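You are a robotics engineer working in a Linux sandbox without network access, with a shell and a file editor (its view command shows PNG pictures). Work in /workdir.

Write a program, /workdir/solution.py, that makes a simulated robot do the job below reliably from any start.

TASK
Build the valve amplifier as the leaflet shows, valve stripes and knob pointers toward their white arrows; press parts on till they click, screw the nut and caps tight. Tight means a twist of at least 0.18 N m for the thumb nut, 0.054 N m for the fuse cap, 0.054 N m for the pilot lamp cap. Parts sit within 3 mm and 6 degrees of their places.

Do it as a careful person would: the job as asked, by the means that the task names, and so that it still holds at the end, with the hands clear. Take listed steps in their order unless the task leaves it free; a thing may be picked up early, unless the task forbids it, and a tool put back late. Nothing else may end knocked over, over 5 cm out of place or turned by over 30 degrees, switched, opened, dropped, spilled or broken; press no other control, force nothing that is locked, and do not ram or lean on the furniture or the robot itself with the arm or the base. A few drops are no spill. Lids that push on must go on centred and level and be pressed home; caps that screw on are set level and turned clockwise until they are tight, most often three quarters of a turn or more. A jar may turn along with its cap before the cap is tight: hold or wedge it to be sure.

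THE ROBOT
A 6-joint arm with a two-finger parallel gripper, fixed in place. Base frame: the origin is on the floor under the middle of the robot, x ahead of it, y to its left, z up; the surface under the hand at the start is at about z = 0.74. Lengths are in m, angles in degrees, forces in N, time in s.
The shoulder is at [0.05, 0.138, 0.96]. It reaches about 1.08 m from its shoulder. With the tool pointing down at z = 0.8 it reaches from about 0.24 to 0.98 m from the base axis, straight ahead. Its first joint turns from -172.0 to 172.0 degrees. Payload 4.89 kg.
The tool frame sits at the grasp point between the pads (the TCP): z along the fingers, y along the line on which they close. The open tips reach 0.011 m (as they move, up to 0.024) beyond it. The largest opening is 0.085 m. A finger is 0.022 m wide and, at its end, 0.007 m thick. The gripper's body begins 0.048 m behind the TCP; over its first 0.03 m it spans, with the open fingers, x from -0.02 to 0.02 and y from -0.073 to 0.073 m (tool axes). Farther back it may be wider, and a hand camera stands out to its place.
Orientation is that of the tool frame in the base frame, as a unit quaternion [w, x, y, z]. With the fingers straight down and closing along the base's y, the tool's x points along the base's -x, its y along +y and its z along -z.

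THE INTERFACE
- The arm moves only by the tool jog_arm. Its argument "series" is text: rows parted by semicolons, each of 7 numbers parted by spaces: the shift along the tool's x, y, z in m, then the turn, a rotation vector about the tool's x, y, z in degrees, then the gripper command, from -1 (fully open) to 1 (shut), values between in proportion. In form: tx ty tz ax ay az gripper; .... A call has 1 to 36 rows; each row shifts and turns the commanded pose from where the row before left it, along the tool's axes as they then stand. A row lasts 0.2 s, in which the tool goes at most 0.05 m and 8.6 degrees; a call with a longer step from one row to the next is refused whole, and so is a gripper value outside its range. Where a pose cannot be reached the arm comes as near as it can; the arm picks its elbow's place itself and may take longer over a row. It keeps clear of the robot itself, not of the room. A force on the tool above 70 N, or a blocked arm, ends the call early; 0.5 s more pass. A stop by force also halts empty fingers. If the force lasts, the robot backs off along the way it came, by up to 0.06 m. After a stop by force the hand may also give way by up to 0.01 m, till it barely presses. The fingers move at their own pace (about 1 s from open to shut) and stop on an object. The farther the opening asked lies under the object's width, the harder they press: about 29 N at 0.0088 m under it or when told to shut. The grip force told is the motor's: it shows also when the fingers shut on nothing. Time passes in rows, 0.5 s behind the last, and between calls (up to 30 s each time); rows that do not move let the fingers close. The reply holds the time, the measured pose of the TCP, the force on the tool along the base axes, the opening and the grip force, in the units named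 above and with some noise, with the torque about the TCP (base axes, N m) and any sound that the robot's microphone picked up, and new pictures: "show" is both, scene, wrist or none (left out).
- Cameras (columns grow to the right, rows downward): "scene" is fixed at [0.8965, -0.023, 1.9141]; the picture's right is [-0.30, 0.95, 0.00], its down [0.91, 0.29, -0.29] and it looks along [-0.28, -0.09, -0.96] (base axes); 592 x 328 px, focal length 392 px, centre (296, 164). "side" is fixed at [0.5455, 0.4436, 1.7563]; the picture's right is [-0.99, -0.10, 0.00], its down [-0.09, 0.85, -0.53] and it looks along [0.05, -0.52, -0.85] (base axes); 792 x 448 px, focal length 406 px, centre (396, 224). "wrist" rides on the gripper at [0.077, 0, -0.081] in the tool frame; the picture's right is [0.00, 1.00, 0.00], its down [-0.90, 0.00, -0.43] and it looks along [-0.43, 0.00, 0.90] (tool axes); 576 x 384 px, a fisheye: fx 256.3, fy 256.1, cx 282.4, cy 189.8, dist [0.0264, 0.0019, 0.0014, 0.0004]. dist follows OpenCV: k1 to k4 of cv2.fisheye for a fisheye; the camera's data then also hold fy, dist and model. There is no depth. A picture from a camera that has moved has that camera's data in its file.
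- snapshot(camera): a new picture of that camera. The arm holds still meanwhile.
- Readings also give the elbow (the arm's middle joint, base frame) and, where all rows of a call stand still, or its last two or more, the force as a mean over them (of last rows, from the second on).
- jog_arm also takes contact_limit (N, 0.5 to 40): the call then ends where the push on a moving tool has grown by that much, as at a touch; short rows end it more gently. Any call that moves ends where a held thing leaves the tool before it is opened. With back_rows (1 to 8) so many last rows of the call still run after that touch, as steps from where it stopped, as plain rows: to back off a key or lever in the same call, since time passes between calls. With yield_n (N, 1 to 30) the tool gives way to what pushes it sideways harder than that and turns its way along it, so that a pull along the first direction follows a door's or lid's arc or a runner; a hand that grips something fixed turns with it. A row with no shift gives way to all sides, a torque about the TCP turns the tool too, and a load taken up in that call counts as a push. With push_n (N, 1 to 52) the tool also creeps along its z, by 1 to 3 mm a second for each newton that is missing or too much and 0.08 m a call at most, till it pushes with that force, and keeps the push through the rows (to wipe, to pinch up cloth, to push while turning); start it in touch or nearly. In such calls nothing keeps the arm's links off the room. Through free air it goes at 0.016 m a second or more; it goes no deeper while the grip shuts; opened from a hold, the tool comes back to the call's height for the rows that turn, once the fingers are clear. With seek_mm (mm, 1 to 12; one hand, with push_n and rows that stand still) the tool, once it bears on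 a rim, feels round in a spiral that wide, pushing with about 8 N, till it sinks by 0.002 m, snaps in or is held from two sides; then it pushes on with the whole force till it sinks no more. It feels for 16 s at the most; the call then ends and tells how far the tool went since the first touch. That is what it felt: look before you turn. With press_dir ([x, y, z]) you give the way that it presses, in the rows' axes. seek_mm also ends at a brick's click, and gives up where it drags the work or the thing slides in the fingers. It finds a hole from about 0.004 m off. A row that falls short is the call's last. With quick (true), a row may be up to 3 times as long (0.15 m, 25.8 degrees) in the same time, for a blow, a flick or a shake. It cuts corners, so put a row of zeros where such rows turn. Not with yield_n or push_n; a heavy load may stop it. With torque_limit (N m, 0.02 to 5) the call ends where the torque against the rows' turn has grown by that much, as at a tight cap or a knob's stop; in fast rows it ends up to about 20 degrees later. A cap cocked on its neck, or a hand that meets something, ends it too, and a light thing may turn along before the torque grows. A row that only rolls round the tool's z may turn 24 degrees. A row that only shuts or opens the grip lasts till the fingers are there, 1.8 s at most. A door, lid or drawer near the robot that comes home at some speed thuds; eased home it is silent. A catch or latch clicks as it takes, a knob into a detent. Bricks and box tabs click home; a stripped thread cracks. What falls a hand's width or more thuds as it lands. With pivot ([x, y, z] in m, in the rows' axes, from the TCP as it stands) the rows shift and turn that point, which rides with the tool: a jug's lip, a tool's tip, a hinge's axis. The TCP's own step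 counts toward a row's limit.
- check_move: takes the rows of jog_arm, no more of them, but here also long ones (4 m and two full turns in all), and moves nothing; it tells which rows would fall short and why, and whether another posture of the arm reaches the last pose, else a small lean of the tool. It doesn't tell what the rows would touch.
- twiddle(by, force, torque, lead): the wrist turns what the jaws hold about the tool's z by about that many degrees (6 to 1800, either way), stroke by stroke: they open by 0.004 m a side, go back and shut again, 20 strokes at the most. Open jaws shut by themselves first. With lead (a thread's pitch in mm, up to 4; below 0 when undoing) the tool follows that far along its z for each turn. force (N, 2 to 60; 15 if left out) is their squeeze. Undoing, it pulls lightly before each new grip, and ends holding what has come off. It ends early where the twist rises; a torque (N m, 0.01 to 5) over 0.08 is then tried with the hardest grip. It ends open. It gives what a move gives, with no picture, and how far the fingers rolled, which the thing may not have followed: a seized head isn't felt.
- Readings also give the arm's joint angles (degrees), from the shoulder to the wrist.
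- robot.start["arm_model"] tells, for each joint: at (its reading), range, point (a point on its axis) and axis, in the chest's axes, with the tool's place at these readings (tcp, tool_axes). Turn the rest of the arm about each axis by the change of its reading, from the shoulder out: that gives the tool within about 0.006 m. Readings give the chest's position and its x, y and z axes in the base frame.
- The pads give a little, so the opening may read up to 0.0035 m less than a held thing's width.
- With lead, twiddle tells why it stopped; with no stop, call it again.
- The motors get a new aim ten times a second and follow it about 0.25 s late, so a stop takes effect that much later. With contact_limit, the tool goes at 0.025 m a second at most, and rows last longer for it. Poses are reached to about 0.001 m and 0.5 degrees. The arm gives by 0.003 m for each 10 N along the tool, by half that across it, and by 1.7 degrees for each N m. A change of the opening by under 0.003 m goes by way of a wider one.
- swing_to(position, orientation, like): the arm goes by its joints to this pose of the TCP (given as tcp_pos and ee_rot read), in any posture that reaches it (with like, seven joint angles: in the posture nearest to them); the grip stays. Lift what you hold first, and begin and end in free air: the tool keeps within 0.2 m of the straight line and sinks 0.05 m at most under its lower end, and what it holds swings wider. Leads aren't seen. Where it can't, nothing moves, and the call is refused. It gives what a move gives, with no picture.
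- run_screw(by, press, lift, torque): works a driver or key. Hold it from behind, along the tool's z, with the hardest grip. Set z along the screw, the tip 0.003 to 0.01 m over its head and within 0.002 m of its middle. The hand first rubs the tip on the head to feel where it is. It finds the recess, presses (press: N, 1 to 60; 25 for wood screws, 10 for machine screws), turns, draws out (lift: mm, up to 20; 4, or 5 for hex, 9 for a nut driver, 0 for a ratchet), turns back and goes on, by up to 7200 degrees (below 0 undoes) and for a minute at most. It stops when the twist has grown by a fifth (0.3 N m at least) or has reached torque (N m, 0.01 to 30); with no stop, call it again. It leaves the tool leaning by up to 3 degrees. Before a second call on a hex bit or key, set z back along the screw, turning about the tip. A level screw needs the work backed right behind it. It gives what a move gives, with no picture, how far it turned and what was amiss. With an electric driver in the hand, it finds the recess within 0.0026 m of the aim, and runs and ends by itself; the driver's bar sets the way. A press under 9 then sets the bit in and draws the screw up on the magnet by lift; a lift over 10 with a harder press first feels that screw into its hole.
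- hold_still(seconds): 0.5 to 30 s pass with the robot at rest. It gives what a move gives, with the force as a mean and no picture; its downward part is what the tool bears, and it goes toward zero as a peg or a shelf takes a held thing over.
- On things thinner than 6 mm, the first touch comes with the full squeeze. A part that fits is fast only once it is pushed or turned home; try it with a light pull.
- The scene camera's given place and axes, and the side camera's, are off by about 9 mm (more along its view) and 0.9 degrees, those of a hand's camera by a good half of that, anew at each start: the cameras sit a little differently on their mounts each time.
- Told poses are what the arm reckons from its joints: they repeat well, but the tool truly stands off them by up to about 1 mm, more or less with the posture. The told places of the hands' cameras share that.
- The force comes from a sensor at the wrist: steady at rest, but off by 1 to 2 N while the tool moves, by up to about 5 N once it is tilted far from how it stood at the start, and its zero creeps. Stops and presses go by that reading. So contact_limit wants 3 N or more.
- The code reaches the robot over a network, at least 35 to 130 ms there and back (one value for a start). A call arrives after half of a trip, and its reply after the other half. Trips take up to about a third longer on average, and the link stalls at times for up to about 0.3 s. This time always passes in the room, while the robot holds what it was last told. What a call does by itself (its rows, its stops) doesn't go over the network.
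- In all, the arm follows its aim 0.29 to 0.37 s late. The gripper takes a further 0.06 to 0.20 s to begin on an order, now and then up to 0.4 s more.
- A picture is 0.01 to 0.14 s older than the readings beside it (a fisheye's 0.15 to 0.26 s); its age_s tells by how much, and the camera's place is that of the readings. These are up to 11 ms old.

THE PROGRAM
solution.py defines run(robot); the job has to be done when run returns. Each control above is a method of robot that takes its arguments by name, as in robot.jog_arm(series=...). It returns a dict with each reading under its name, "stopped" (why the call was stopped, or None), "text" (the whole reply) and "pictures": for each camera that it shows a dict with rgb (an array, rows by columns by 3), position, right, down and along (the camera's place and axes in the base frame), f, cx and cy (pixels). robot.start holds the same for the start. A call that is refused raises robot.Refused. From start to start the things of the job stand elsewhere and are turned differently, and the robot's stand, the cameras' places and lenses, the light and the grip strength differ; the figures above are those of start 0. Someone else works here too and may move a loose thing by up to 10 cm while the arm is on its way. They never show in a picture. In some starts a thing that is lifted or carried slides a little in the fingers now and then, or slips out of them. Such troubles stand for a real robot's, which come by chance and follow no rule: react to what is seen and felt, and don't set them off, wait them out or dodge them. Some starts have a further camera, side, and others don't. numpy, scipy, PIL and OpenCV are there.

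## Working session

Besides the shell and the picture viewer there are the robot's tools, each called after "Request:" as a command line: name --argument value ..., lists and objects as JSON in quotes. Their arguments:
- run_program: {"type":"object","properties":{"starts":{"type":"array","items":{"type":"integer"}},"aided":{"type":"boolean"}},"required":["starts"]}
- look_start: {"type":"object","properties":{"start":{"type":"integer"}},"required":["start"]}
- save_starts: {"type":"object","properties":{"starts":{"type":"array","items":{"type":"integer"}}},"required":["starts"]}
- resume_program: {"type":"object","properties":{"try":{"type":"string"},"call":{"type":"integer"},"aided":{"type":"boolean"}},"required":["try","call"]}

Start 0 reads:
clock: 0.0
tcp_pos: [0.5575, 0.1692, 1.0512]
ee_rot: [0.0, 0.0, 1.0, 0.0]
force: [0.0, 0.0, 0.0]
torque: [0.0, 0.0, 0.0]
gripper_width: 0.0853
grasp_force: 0.1
joint angles: [4.0, 3.6, 0.0, 99.8, 103.4, 90.0, 4.0]
elbow: [0.0861, 0.0091, 1.384]
chest position: [0.0, 0.0, 0.9599]
chest axes: [[1.0, 0.0, 0.0], [0.0, 1.0, 0.0], [0.0, 0.0, 1.0]]
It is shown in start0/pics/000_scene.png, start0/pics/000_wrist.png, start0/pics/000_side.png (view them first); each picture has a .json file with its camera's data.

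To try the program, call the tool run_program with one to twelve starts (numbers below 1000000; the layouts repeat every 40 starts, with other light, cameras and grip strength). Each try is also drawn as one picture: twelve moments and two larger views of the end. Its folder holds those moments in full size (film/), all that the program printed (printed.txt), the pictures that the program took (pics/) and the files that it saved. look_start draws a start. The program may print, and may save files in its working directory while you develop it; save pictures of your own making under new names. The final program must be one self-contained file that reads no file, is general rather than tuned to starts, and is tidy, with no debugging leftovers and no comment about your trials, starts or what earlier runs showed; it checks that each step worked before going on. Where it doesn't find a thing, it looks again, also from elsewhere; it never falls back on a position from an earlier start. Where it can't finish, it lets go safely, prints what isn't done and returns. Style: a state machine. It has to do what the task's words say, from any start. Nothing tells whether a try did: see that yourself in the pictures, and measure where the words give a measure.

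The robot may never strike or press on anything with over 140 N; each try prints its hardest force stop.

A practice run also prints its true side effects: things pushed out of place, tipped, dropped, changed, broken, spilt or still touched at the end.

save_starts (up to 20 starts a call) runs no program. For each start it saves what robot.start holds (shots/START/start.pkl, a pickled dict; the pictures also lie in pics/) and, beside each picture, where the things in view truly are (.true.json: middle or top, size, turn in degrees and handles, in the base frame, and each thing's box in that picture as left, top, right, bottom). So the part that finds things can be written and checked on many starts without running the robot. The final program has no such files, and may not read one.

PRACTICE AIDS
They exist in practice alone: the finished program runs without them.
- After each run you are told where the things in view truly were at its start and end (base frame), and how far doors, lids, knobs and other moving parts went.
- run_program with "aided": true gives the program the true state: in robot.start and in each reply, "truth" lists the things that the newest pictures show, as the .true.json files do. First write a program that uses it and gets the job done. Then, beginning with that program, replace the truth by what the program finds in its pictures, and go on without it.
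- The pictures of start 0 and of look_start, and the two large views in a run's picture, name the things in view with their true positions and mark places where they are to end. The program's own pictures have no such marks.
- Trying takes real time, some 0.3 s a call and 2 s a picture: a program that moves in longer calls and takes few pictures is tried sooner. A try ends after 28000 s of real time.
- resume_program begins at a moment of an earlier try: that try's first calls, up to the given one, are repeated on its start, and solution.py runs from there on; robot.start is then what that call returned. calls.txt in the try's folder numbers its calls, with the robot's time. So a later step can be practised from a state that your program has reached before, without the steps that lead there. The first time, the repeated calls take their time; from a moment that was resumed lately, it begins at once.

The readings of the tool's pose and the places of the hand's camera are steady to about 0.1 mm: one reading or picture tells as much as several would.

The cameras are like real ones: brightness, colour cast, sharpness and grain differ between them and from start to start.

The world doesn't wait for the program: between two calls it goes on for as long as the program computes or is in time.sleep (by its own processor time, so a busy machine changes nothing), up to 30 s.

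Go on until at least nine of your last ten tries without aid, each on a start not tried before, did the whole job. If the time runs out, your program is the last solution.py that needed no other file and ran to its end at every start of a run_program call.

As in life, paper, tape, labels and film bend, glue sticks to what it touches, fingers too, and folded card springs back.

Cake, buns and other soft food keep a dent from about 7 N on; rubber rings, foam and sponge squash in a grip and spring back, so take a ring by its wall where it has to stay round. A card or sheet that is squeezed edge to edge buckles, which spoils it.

```bash
cd /workdir; ls -laR . | head -50; for f in start0/pics/*.json; do echo $f; cat $f; echo; done; nproc; free -g; python3 -V; pip list 2>/dev/null
```

```text
.:
total 16
drwxr-xr-x  4 agent agent 4096 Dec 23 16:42 .
drwxr-xr-x 22 root  root  4096 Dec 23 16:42 ..
drwxr-xr-x  2 agent agent 4096 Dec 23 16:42 pics
drwxr-xr-x  3 agent agent 4096 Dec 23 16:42 start0

./pics:
total 8
drwxr-xr-x 2 agent agent 4096 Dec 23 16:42 .
drwxr-xr-x 4 agent agent 4096 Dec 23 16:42 ..

./start0:
total 12
drwxr-xr-x 3 agent agent 4096 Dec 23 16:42 .
drwxr-xr-x 4 agent agent 4096 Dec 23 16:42 ..
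drwxr-xr-x 2 agent agent 4096 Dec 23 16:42 pics

./start0/pics:
total 1056
drwxr-xr-x 2 agent agent   4096 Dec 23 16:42 .
drwxr-xr-x 3 agent agent   4096 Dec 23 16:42 ..
-rw-r--r-- 1 agent agent    197 Jan  1  1970 000_scene.json
-rw-r--r-- 1 agent agent 289414 Jan  1  1970 000_scene.png
-rw-r--r-- 1 agent agent    199 Jan  1  1970 000_side.json
-rw-r--r-- 1 agent agent 425836 Jan  1  1970 000_side.png
-rw-r--r-- 1 agent agent    271 Jan  1  1970 000_wrist.json
-rw-r--r-- 1 agent agent 343916 Jan  1  1970 000_wrist.png
start0/pics/000_scene.json
{"position": [0.8965, -0.023, 1.9141], "right": [-0.2999, 0.954, 0.0], "down": [0.9128, 0.2869, -0.2907], "along": [-0.2774, -0.0872, -0.9568], "f": 392.5, "cx": 296.0, "cy": 164.0, "age_s": 0.045}
start0/pics/000_side.json
{"position": [0.5455, 0.4436, 1.7563], "right": [-0.9948, -0.1022, 0.0], "down": [-0.0868, 0.8453, -0.5272], "along": [0.0539, -0.5245, -0.8497], "f": 405.8, "cx": 396.0, "cy": 224.0, "age_s": 0.034}
start0/pics/000_wrist.json
{"position": [0.4809, 0.1693, 1.1331], "right": [-0.0028, 1.0, -0.0008], "down": [0.9024, 0.0029, 0.4311], "along": [0.4311, 0.0005, -0.9024], "f": 256.3, "cx": 282.4, "cy": 189.8, "fy": 256.1, "dist": [0.0264, 0.0019, 0.0014, 0.0004], "model": "fisheye", "age_s": 0.228}
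2
               total        used        free      shared  buff/cache   available
Mem:               3           0           3           0           0           3
Swap:              0           0           0
Python 3.13.15
```

View /workdir/start0/pics/000_scene.png

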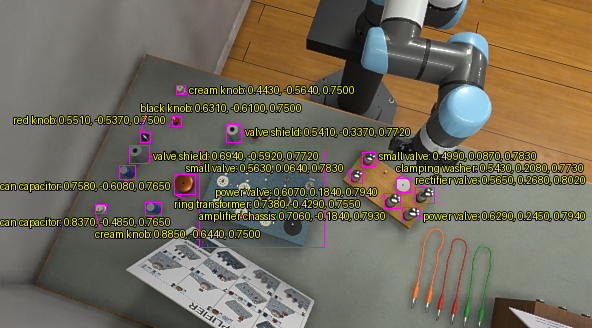

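View /workdir/start0/pics/000_wrist.png

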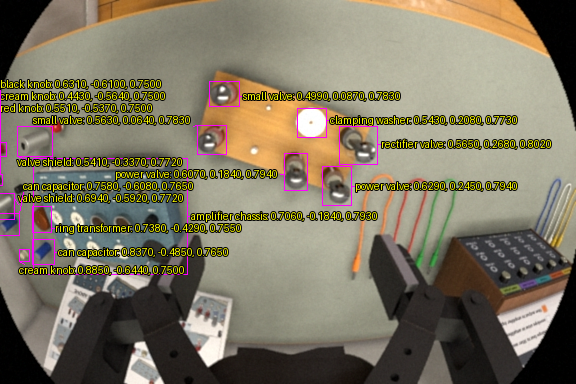

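View /workdir/start0/pics/000_side.png

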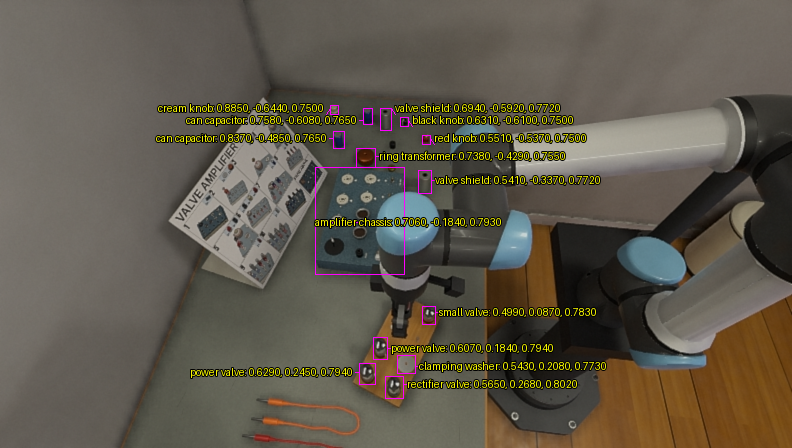

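Request:
save_starts --starts '[0,1,2,3,4,5,6,7,8,9,10,11,12,13,14,15,16,17,18,19]'

```text
shots/0: start.pkl, pics/000_scene.true.json, pics/000_wrist.true.json, pics/000_side.true.json
shots/1: start.pkl, pics/000_scene.true.json, pics/000_wrist.true.json, pics/000_side.true.json
shots/2: start.pkl, pics/000_scene.true.json, pics/000_wrist.true.json, pics/000_side.true.json
shots/3: start.pkl, pics/000_scene.true.json, pics/000_wrist.true.json, pics/000_side.true.json
shots/4: start.pkl, pics/000_scene.true.json, pics/000_wrist.true.json, pics/000_side.true.json
shots/5: start.pkl, pics/000_scene.true.json, pics/000_wrist.true.json, pics/000_side.true.json
shots/6: start.pkl, pics/000_scene.true.json, pics/000_wrist.true.json, pics/000_side.true.json
shots/7: start.pkl, pics/000_scene.true.json, pics/000_wrist.true.json, pics/000_side.true.json
shots/8: start.pkl, pics/000_scene.true.json, pics/000_wrist.true.json, pics/000_side.true.json
shots/9: start.pkl, pics/000_scene.true.json, pics/000_wrist.true.json, pics/000_side.true.json
shots/10: start.pkl, pics/000_scene.true.json, pics/000_wrist.true.json, pics/000_side.true.json
shots/11: start.pkl, pics/000_scene.true.json, pics/000_wrist.true.json, pics/000_side.true.json
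shots/12: start.pkl, pics/000_scene.true.json, pics/000_wrist.true.json, pics/000_side.true.json
shots/13: start.pkl, pics/000_scene.true.json, pics/000_wrist.true.json, pics/000_side.true.json
shots/14: start.pkl, pics/000_scene.true.json, pics/000_wrist.true.json, pics/000_side.true.json
shots/15: start.pkl, pics/000_scene.true.json, pics/000_wrist.true.json, pics/000_side.true.json
shots/16: start.pkl, pics/000_scene.true.json, pics/000_wrist.true.json, pics/000_side.true.json
shots/17: start.pkl, pics/000_scene.true.json, pics/000_wrist.true.json, pics/000_side.true.json
shots/18: start.pkl, pics/000_scene.true.json, pics/000_wrist.true.json, pics/000_side.true.json
shots/19: start.pkl, pics/000_scene.true.json, pics/000_wrist.true.json, pics/000_side.true.json
```

Request:
save_starts --starts '[20,21,22,23,24,25,26,27,28,29,30,31,32,33,34,35,36,37,38,39]'

```text
shots/20: start.pkl, pics/000_scene.true.json, pics/000_wrist.true.json, pics/000_side.true.json
shots/21: start.pkl, pics/000_scene.true.json, pics/000_wrist.true.json, pics/000_side.true.json
shots/22: start.pkl, pics/000_scene.true.json, pics/000_wrist.true.json, pics/000_side.true.json
shots/23: start.pkl, pics/000_scene.true.json, pics/000_wrist.true.json, pics/000_side.true.json
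shots/24: start.pkl, pics/000_scene.true.json, pics/000_wrist.true.json, pics/000_side.true.json
shots/25: start.pkl, pics/000_scene.true.json, pics/000_wrist.true.json, pics/000_side.true.json
shots/26: start.pkl, pics/000_scene.true.json, pics/000_wrist.true.json, pics/000_side.true.json
shots/27: start.pkl, pics/000_scene.true.json, pics/000_wrist.true.json, pics/000_side.true.json
shots/28: start.pkl, pics/000_scene.true.json, pics/000_wrist.true.json, pics/000_side.true.json
shots/29: start.pkl, pics/000_scene.true.json, pics/000_wrist.true.json, pics/000_side.true.json
shots/30: start.pkl, pics/000_scene.true.json, pics/000_wrist.true.json, pics/000_side.true.json
shots/31: start.pkl, pics/000_scene.true.json, pics/000_wrist.true.json, pics/000_side.true.json
shots/32: start.pkl, pics/000_scene.true.json, pics/000_wrist.true.json, pics/000_side.true.json
shots/33: start.pkl, pics/000_scene.true.json, pics/000_wrist.true.json, pics/000_side.true.json
shots/34: start.pkl, pics/000_scene.true.json, pics/000_wrist.true.json, pics/000_side.true.json
shots/35: start.pkl, pics/000_scene.true.json, pics/000_wrist.true.json, pics/000_side.true.json
shots/36: start.pkl, pics/000_scene.true.json, pics/000_wrist.true.json, pics/000_side.true.json
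shots/37: start.pkl, pics/000_scene.true.json, pics/000_wrist.true.json, pics/000_side.true.json
shots/38: start.pkl, pics/000_scene.true.json, pics/000_wrist.true.json, pics/000_side.true.json
shots/39: start.pkl, pics/000_scene.true.json, pics/000_wrist.true.json, pics/000_side.true.json
```

```bash
cd /workdir; ls -R shots/0; python3 -c "
import json,pickle
d=json.load(open('shots/0/pics/000_scene.true.json'))
print(type(d))
for t in (d if isinstance(d,list) else d.items()): print(t)
s=pickle.load(open('shots/0/start.pkl','rb'))
for k,v in s.items():
    if k!='pictures': print(k,':',v)
for k,v in s['pictures'].items(): print(k,{a:(b.shape if a=='rgb' else b) for a,b in v.items()})
"; python3 -c "import cv2,numpy,scipy,PIL;print(cv2.__version__,numpy.__version__,scipy.__version__,PIL.__version__)"; python3 -c "import matplotlib"; python3 -c "import torch"; python3 -c "import sklearn"; which gcc g++ cc
```

```text
shots/0:
pics
start.pkl

shots/0/pics:
000_scene.json
000_scene.png
000_scene.true.json
000_side.json
000_side.png
000_side.true.json
000_wrist.json
000_wrist.png
000_wrist.true.json
<class 'dict'>
('time_s', 0.0)
('things', [{'name': 'amplifier chassis', 'centre': [0.706, -0.184, 0.793], 'size': [0.32, 0.2, 0.106], 'yaw': -91.0, 'tilt': 0, 'foot_top_z': [0.74, 0.846], 'box': [199, 149, 324, 247]}, {'name': 'ring transformer', 'centre': [0.738, -0.429, 0.755], 'size': [0.058, 0.058, 0.03], 'yaw': -68.0, 'tilt': 0, 'foot_top_z': [0.74, 0.77], 'box': [174, 174, 195, 194]}, {'name': 'clamping washer', 'centre': [0.543, 0.208, 0.773], 'size': [0.042, 0.042, 0.002], 'yaw': -110.0, 'tilt': 0, 'foot_top_z': [0.772, 0.774], 'box': [396, 178, 410, 192]}, {'name': 'rectifier valve', 'centre': [0.565, 0.268, 0.802], 'size': [0.041, 0.041, 0.108], 'yaw': -90.0, 'tilt':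 0, 'foot_top_z': [0.747, 0.856], 'box': [415, 187, 434, 203]}, {'name': 'power valve', 'centre': [0.607, 0.184, 0.794], 'size': [0.032, 0.032, 0.092], 'yaw': -125.0, 'tilt': 0, 'foot_top_z': [0.747, 0.84], 'box': [384, 193, 400, 208]}, {'name': 'power valve', 'centre': [0.629, 0.245, 0.794], 'size': [0.032, 0.032, 0.092], 'yaw': -80.0, 'tilt': 0, 'foot_top_z': [0.747, 0.84], 'box': [402, 207, 419, 221]}, {'name': 'small valve', 'centre': [0.563, 0.064, 0.783], 'size': [0.032, 0.032, 0.07], 'yaw': -135.0, 'tilt': 0, 'foot_top_z': [0.747, 0.818], 'box': [350, 169, 362, 183]}, {'name': 'small valve', 'centre': [0.499, 0.087, 0.783], 'size': [0.032, 0.032, 0.07], 'yaw': -100.0, 'tilt': 0, 'foot_top_z': [0.747, 0.818], 'box': [362, 152, 375, 166]}, {'name': 'valve shield', 'centre': [0.541, -0.337, 0.772], 'size': [0.04, 0.04, 0.065], 'yaw': 13.0, 'tilt': 0, 'foot_top_z': [0.74, 0.805], 'box': [226, 124, 241, 142]}, {'name': 'valve shield', 'centre': [0.694, -0.592, 0.772], 'size': [0.04, 0.04, 0.065], 'yaw': -158.0, 'tilt': 0, 'foot_top_z': [0.74, 0.805], 'box': [129, 145, 149, 163]}, {'name': 'can capacitor', 'centre': [0.758, -0.608, 0.765], 'size': [0.03, 0.03, 0.05], 'yaw': 66.0, 'tilt': 0, 'foot_top_z': [0.74, 0.79], 'box': [119, 165, 135, 179]}, {'name': 'can capacitor', 'centre': [0.837, -0.485, 0.765], 'size': [0.03, 0.03, 0.05], 'yaw': -8.0, 'tilt': 0, 'foot_top_z': [0.74, 0.79], 'box': [145, 202, 161, 215]}, {'name': 'red knob', 'centre': [0.551, -0.537, 0.75], 'size': [0.027, 0.027, 0.02], 'yaw': 139.0, 'tilt': 0, 'foot_top_z': [0.74, 0.76], 'box': [172, 116, 181, 126]}, {'name': 'cream knob', 'centre': [0.885, -0.644, 0.75], 'size': [0.027, 0.027, 0.02], 'yaw': -81.0, 'tilt': 0, 'foot_top_z': [0.74, 0.76], 'box': [95, 204, 106, 213]}, {'name': 'cream knob', 'centre':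 [0.443, -0.564, 0.75], 'size': [0.027, 0.027, 0.02], 'yaw': 98.0, 'tilt': 0, 'foot_top_z': [0.74, 0.76], 'box': [176, 85, 185, 94]}, {'name': 'black knob', 'centre': [0.631, -0.61, 0.75], 'size': [0.027, 0.027, 0.02], 'yaw': -25.0, 'tilt': 0, 'foot_top_z': [0.74, 0.76], 'box': [140, 132, 150, 142]}])
stopped : None
text : clock: 0.0
tcp_pos: [0.5575, 0.1692, 1.0512]
ee_rot: [0.0, 0.0, 1.0, 0.0]
force: [0.0, 0.0, 0.0]
torque: [0.0, 0.0, 0.0]
gripper_width: 0.0853
grasp_force: 0.1
joint angles: [4.0, 3.6, 0.0, 99.8, 103.4, 90.0, 4.0]
elbow: [0.0861, 0.0091, 1.384]
chest position: [0.0, 0.0, 0.9599]
chest axes: [[1.0, 0.0, 0.0], [0.0, 1.0, 0.0], [0.0, 0.0, 1.0]]
clock : 0.0
tcp_pos : [0.5575, 0.1692, 1.0512]
ee_rot : [0.0, 0.0, 1.0, 0.0]
force : [0.0, 0.0, 0.0]
torque : [0.0, 0.0, 0.0]
gripper_width : 0.0853
grasp_force : 0.1
joint angles : [4.0, 3.6, 0.0, 99.8, 103.4, 90.0, 4.0]
elbow : [0.0861, 0.0091, 1.384]
chest position : [0.0, 0.0, 0.9599]
chest axes : [[1.0, 0.0, 0.0], [0.0, 1.0, 0.0], [0.0, 0.0, 1.0]]
arm_model : {'at': [4.01, 3.59, 0.0, 99.83, 103.45, 90.02, 3.97], 'range': [[-170.0, 170.0], [-95.0, 112.0], [0.0, 0.0], [2.0, 164.0], [-66.0, 273.0], [-170.0, 170.0], [-175.0, 175.0]], 'point': [[0.06, 0.0, 0.0], [0.0504, 0.1377, 0.0], [0.0504, 0.1377, 0.0], [0.0861, 0.0088, 0.4242], [0.4665, 0.0355, 0.3332], [0.4576, 0.1622, 0.3332], [0.5574, 0.1691, 0.2332]], 'axis': [[0.0, 0.0, 1.0], [-0.0699, 0.9976, 0.0], [0.0, 0.0, 0.0], [-0.0699, 0.9976, 0.0], [0.0699, -0.9976, 0.0], [-0.9976, -0.0699, -0.0005], [0.0005, -0.0004, -1.0]], 'slides': [False, False, False, False, False, False, False], 'tcp': [0.5575, 0.1691, 0.0912], 'tool_axes': [[-1.0, -0.0007, -0.0005], [-0.0007, 1.0, -0.0004], [0.0005, -0.0004, -1.0]]}
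scene {'position': array([ 0.8965, -0.023 ,  1.9141]), 'right': array([-0.2999,  0.954 ,  0.    ]), 'down': array([ 0.9128,  0.2869, -0.2907]), 'along': array([-0.2774, -0.0872, -0.9568]), 'f': 392.5, 'cx': 296.0, 'cy': 164.0, 'age_s': 0.045, 'rgb': (328, 592, 3)}
wrist {'position': array([0.4809, 0.1693, 1.1331]), 'right': array([-2.8e-03,  1.0e+00, -8.0e-04]), 'down': array([0.9024, 0.0029, 0.4311]), 'along': array([ 4.311e-01,  5.000e-04, -9.024e-01]), 'f': 256.3, 'cx': 282.4, 'cy': 189.8, 'fy': 256.1, 'dist': array([0.0264, 0.0019, 0.0014, 0.0004]), 'model': 'fisheye', 'age_s': 0.228, 'rgb': (384, 576, 3)}
side {'position': array([0.5455, 0.4436, 1.7563]), 'right': array([-0.9948, -0.1022,  0.    ]), 'down': array([-0.0868,  0.8453, -0.5272]), 'along': array([ 0.0539, -0.5245, -0.8497]), 'f': 405.8, 'cx': 396.0, 'cy': 224.0, 'age_s': 0.034, 'rgb': (448, 792, 3)}
4.12.0 2.3.5 1.16.1 12.3.0Traceback (most recent call last):
  File "<string>", line 1, in <module>
    import matplotlib
ModuleNotFoundError: No module named 'matplotlib'
Traceback (most recent call last):
  File "<string>", line 1, in <module>
    import torch
ModuleNotFoundError: No module named 'torch'
Traceback (most recent call last):
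  File "<string>", line 1, in <module>
    import sklearn
ModuleNotFoundError: No module named 'sklearn'
which: no gcc in (/usr/local/sbin:/usr/local/bin:/usr/sbin:/usr/bin:/sbin:/bin)
which: no g++ in (/usr/local/sbin:/usr/local/bin:/usr/sbin:/usr/bin:/sbin:/bin)
which: no cc in (/usr/local/sbin:/usr/local/bin:/usr/sbin:/usr/bin:/sbin:/bin)
```

```bash
cd /workdir; mkdir -p v; cat > util.py <<'E'
import cv2,numpy as np,json,pickle
def up(src,dst,box=None,s=3,interp=cv2.INTER_CUBIC):
    im=cv2.imread(src)
    if box: im=im[box[1]:box[3],box[0]:box[2]]
    cv2.imwrite(dst,cv2.resize(im,None,fx=s,fy=s,interpolation=interp))
E
python3 -c "
from util import *
up('shots/0/pics/000_scene.png','v/a.png',(60,50,460,328),4)
up('shots/0/pics/000_side.png','v/b.png',(150,80,480,420),4)
up('shots/0/pics/000_wrist.png','v/c.png',None,2.5)
"
python3 -c "
import json
for i in range(40):
    d=json.load(open(f'shots/{i}/pics/000_scene.true.json'))
    print(i,[(t['name'],t['centre'][:2],t['yaw']) for t in d['things'] if t['name'] in('amplifier chassis','clamping washer')], d['things'][0]['foot_top_z'], len(d['things']), sorted(t['name'].split()[0] for t in d['things'] if 'knob' in t['name']), [k for k in d if k not in('time_s','things')])
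"
```

```text
0 [('amplifier chassis', [0.706, -0.184], -91.0), ('clamping washer', [0.543, 0.208], -110.0)] [0.74, 0.846] 16 ['black', 'cream', 'cream', 'red'] []
1 [('amplifier chassis', [0.721, 0.012], 170.0), ('clamping washer', [0.665, 0.357], -108.0)] [0.74, 0.846] 16 ['black', 'cream', 'cream', 'red'] []
2 [('amplifier chassis', [0.711, -0.056], -87.0), ('clamping washer', [0.727, 0.28], -80.0)] [0.74, 0.846] 16 ['cream', 'cream', 'red'] []
3 [('amplifier chassis', [0.665, -0.164], -91.0), ('clamping washer', [0.55, 0.175], -72.0)] [0.74, 0.846] 16 ['cream', 'cream', 'red'] []
4 [('amplifier chassis', [0.57, -0.395], -138.0), ('clamping washer', [0.688, -0.002], -120.0)] [0.74, 0.846] 16 ['cream', 'cream', 'red'] []
5 [('amplifier chassis', [0.74, -0.249], -92.0), ('clamping washer', [0.611, 0.087], -56.0)] [0.74, 0.846] 16 ['cream', 'cream', 'red'] []
6 [('amplifier chassis', [0.569, -0.153], 15.0), ('clamping washer', [0.49, 0.17], -68.0)] [0.74, 0.846] 16 ['cream', 'cream', 'red'] []
7 [('amplifier chassis', [0.547, -0.033], -179.0), ('clamping washer', [0.463, 0.254], -66.0)] [0.74, 0.846] 16 ['cream', 'cream', 'red'] []
8 [('amplifier chassis', [0.788, -0.056], -92.0), ('clamping washer', [0.711, 0.283], -85.0)] [0.74, 0.846] 16 ['black', 'cream', 'cream', 'red'] []
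9 [('amplifier chassis', [0.534, -0.23], -167.0), ('clamping washer', [0.554, 0.083], -83.0)] [0.74, 0.846] 16 ['cream', 'cream', 'red'] []
10 [('amplifier chassis', [0.663, -0.172], 10.0), ('clamping washer', [0.701, 0.131], -92.0)] [0.74, 0.846] 16 ['cream', 'cream', 'red'] []
11 [('amplifier chassis', [0.678, -0.185], -89.0), ('clamping washer', [0.51, 0.168], -66.0)] [0.74, 0.846] 16 ['cream', 'cream', 'red'] []
12 [('amplifier chassis', [0.568, -0.181], 158.0), ('clamping washer', [0.673, 0.185], -118.0)] [0.74, 0.846] 16 ['cream', 'cream', 'red'] []
13 [('amplifier chassis', [0.808, -0.17], -90.0), ('clamping washer', [0.656, 0.206], -95.0)] [0.74, 0.846] 16 ['cream', 'cream', 'red'] []
14 [('amplifier chassis', [0.689, -0.078], -82.0), ('clamping washer', [0.717, 0.284], -78.0)] [0.74, 0.846] 16 ['cream', 'cream', 'red'] []
15 [('amplifier chassis', [0.626, -0.154], 10.0), ('clamping washer', [0.6, 0.167], -58.0)] [0.74, 0.846] 16 ['black', 'cream', 'cream', 'red'] []
16 [('amplifier chassis', [0.681, -0.115], -91.0), ('clamping washer', [0.611, 0.249], -81.0)] [0.74, 0.846] 16 ['cream', 'cream', 'red'] []
17 [('amplifier chassis', [0.509, -0.117], 0.0), ('clamping washer', [0.463, 0.191], -98.0)] [0.74, 0.846] 16 ['cream', 'cream', 'red'] []
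18 [('amplifier chassis', [0.557, -0.129], 164.0), ('clamping washer', [0.684, 0.206], -90.0)] [0.74, 0.846] 16 ['cream', 'cream', 'red'] []
19 [('amplifier chassis', [0.533, -0.057], 29.0), ('clamping washer', [0.581, 0.28], -88.0)] [0.74, 0.846] 16 ['cream', 'cream', 'red'] []
20 [('amplifier chassis', [0.725, -0.009], -178.0), ('clamping washer', [0.704, 0.292], -89.0)] [0.74, 0.846] 16 ['cream', 'cream', 'red'] []
21 [('amplifier chassis', [0.631, -0.122], -92.0), ('clamping washer', [0.629, 0.247], -92.0)] [0.74, 0.846] 16 ['cream', 'cream', 'red'] []
22 [('amplifier chassis', [0.532, -0.101], -13.0), ('clamping washer', [0.459, 0.237], -77.0)] [0.74, 0.846] 16 ['cream', 'cream', 'red'] []
23 [('amplifier chassis', [0.641, -0.067], 4.0), ('clamping washer', [0.507, 0.277], -98.0)] [0.74, 0.846] 16 ['cream', 'cream', 'red'] []
24 [('amplifier chassis', [0.589, -0.2], -9.0), ('clamping washer', [0.593, 0.109], -94.0)] [0.74, 0.846] 16 ['cream', 'cream', 'red'] []
25 [('amplifier chassis', [0.665, -0.087], -91.0), ('clamping washer', [0.7, 0.265], -89.0)] [0.74, 0.846] 16 ['cream', 'cream', 'red'] []
26 [('amplifier chassis', [0.732, -0.055], -90.0), ('clamping washer', [0.598, 0.312], -112.0)] [0.74, 0.846] 16 ['black', 'cream', 'cream', 'red'] []
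27 [('amplifier chassis', [0.712, -0.061], -175.0), ('clamping washer', [0.586, 0.289], -79.0)] [0.74, 0.846] 16 ['cream', 'cream', 'red'] []
28 [('amplifier chassis', [0.788, -0.141], -84.0), ('clamping washer', [0.739, 0.239], -87.0)] [0.74, 0.846] 16 ['cream', 'cream', 'red'] []
29 [('amplifier chassis', [0.716, -0.243], -82.0), ('clamping washer', [0.59, 0.141], -92.0)] [0.74, 0.846] 16 ['cream', 'cream', 'red'] []
30 [('amplifier chassis', [0.613, -0.135], -90.0), ('clamping washer', [0.495, 0.189], -59.0)] [0.74, 0.846] 16 ['cream', 'cream', 'red'] []
31 [('amplifier chassis', [0.562, -0.189], 173.0), ('clamping washer', [0.468, 0.158], -117.0)] [0.74, 0.846] 16 ['cream', 'cream', 'red'] []
32 [('amplifier chassis', [0.629, -0.071], -88.0), ('clamping washer', [0.471, 0.268], -70.0)] [0.74, 0.846] 16 ['cream', 'cream', 'red'] []
33 [('amplifier chassis', [0.534, -0.075], 1.0), ('clamping washer', [0.551, 0.238], -100.0)] [0.74, 0.846] 16 ['black', 'cream', 'cream', 'red'] []
34 [('amplifier chassis', [0.708, -0.138], -171.0), ('clamping washer', [0.602, 0.177], -97.0)] [0.74, 0.846] 16 ['black', 'cream', 'cream', 'red'] []
35 [('amplifier chassis', [0.713, -0.115], -91.0), ('clamping washer', [0.564, 0.252], -123.0)] [0.74, 0.846] 16 ['cream', 'cream', 'red'] []
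36 [('amplifier chassis', [0.777, -0.012], -87.0), ('clamping washer', [0.651, 0.357], -95.0)] [0.74, 0.846] 16 ['cream', 'cream', 'red'] []
37 [('amplifier chassis', [0.611, -0.211], -93.0), ('clamping washer', [0.441, 0.154], -106.0)] [0.74, 0.846] 16 ['cream', 'cream', 'red'] []
38 [('amplifier chassis', [0.6, -0.168], -92.0), ('clamping washer', [0.55, 0.168], -83.0)] [0.74, 0.846] 16 ['cream', 'cream', 'red'] []
39 [('amplifier chassis', [0.689, -0.021], -91.0), ('clamping washer', [0.655, 0.337], -75.0)] [0.74, 0.846] 16 ['cream', 'cream', 'red'] []
```

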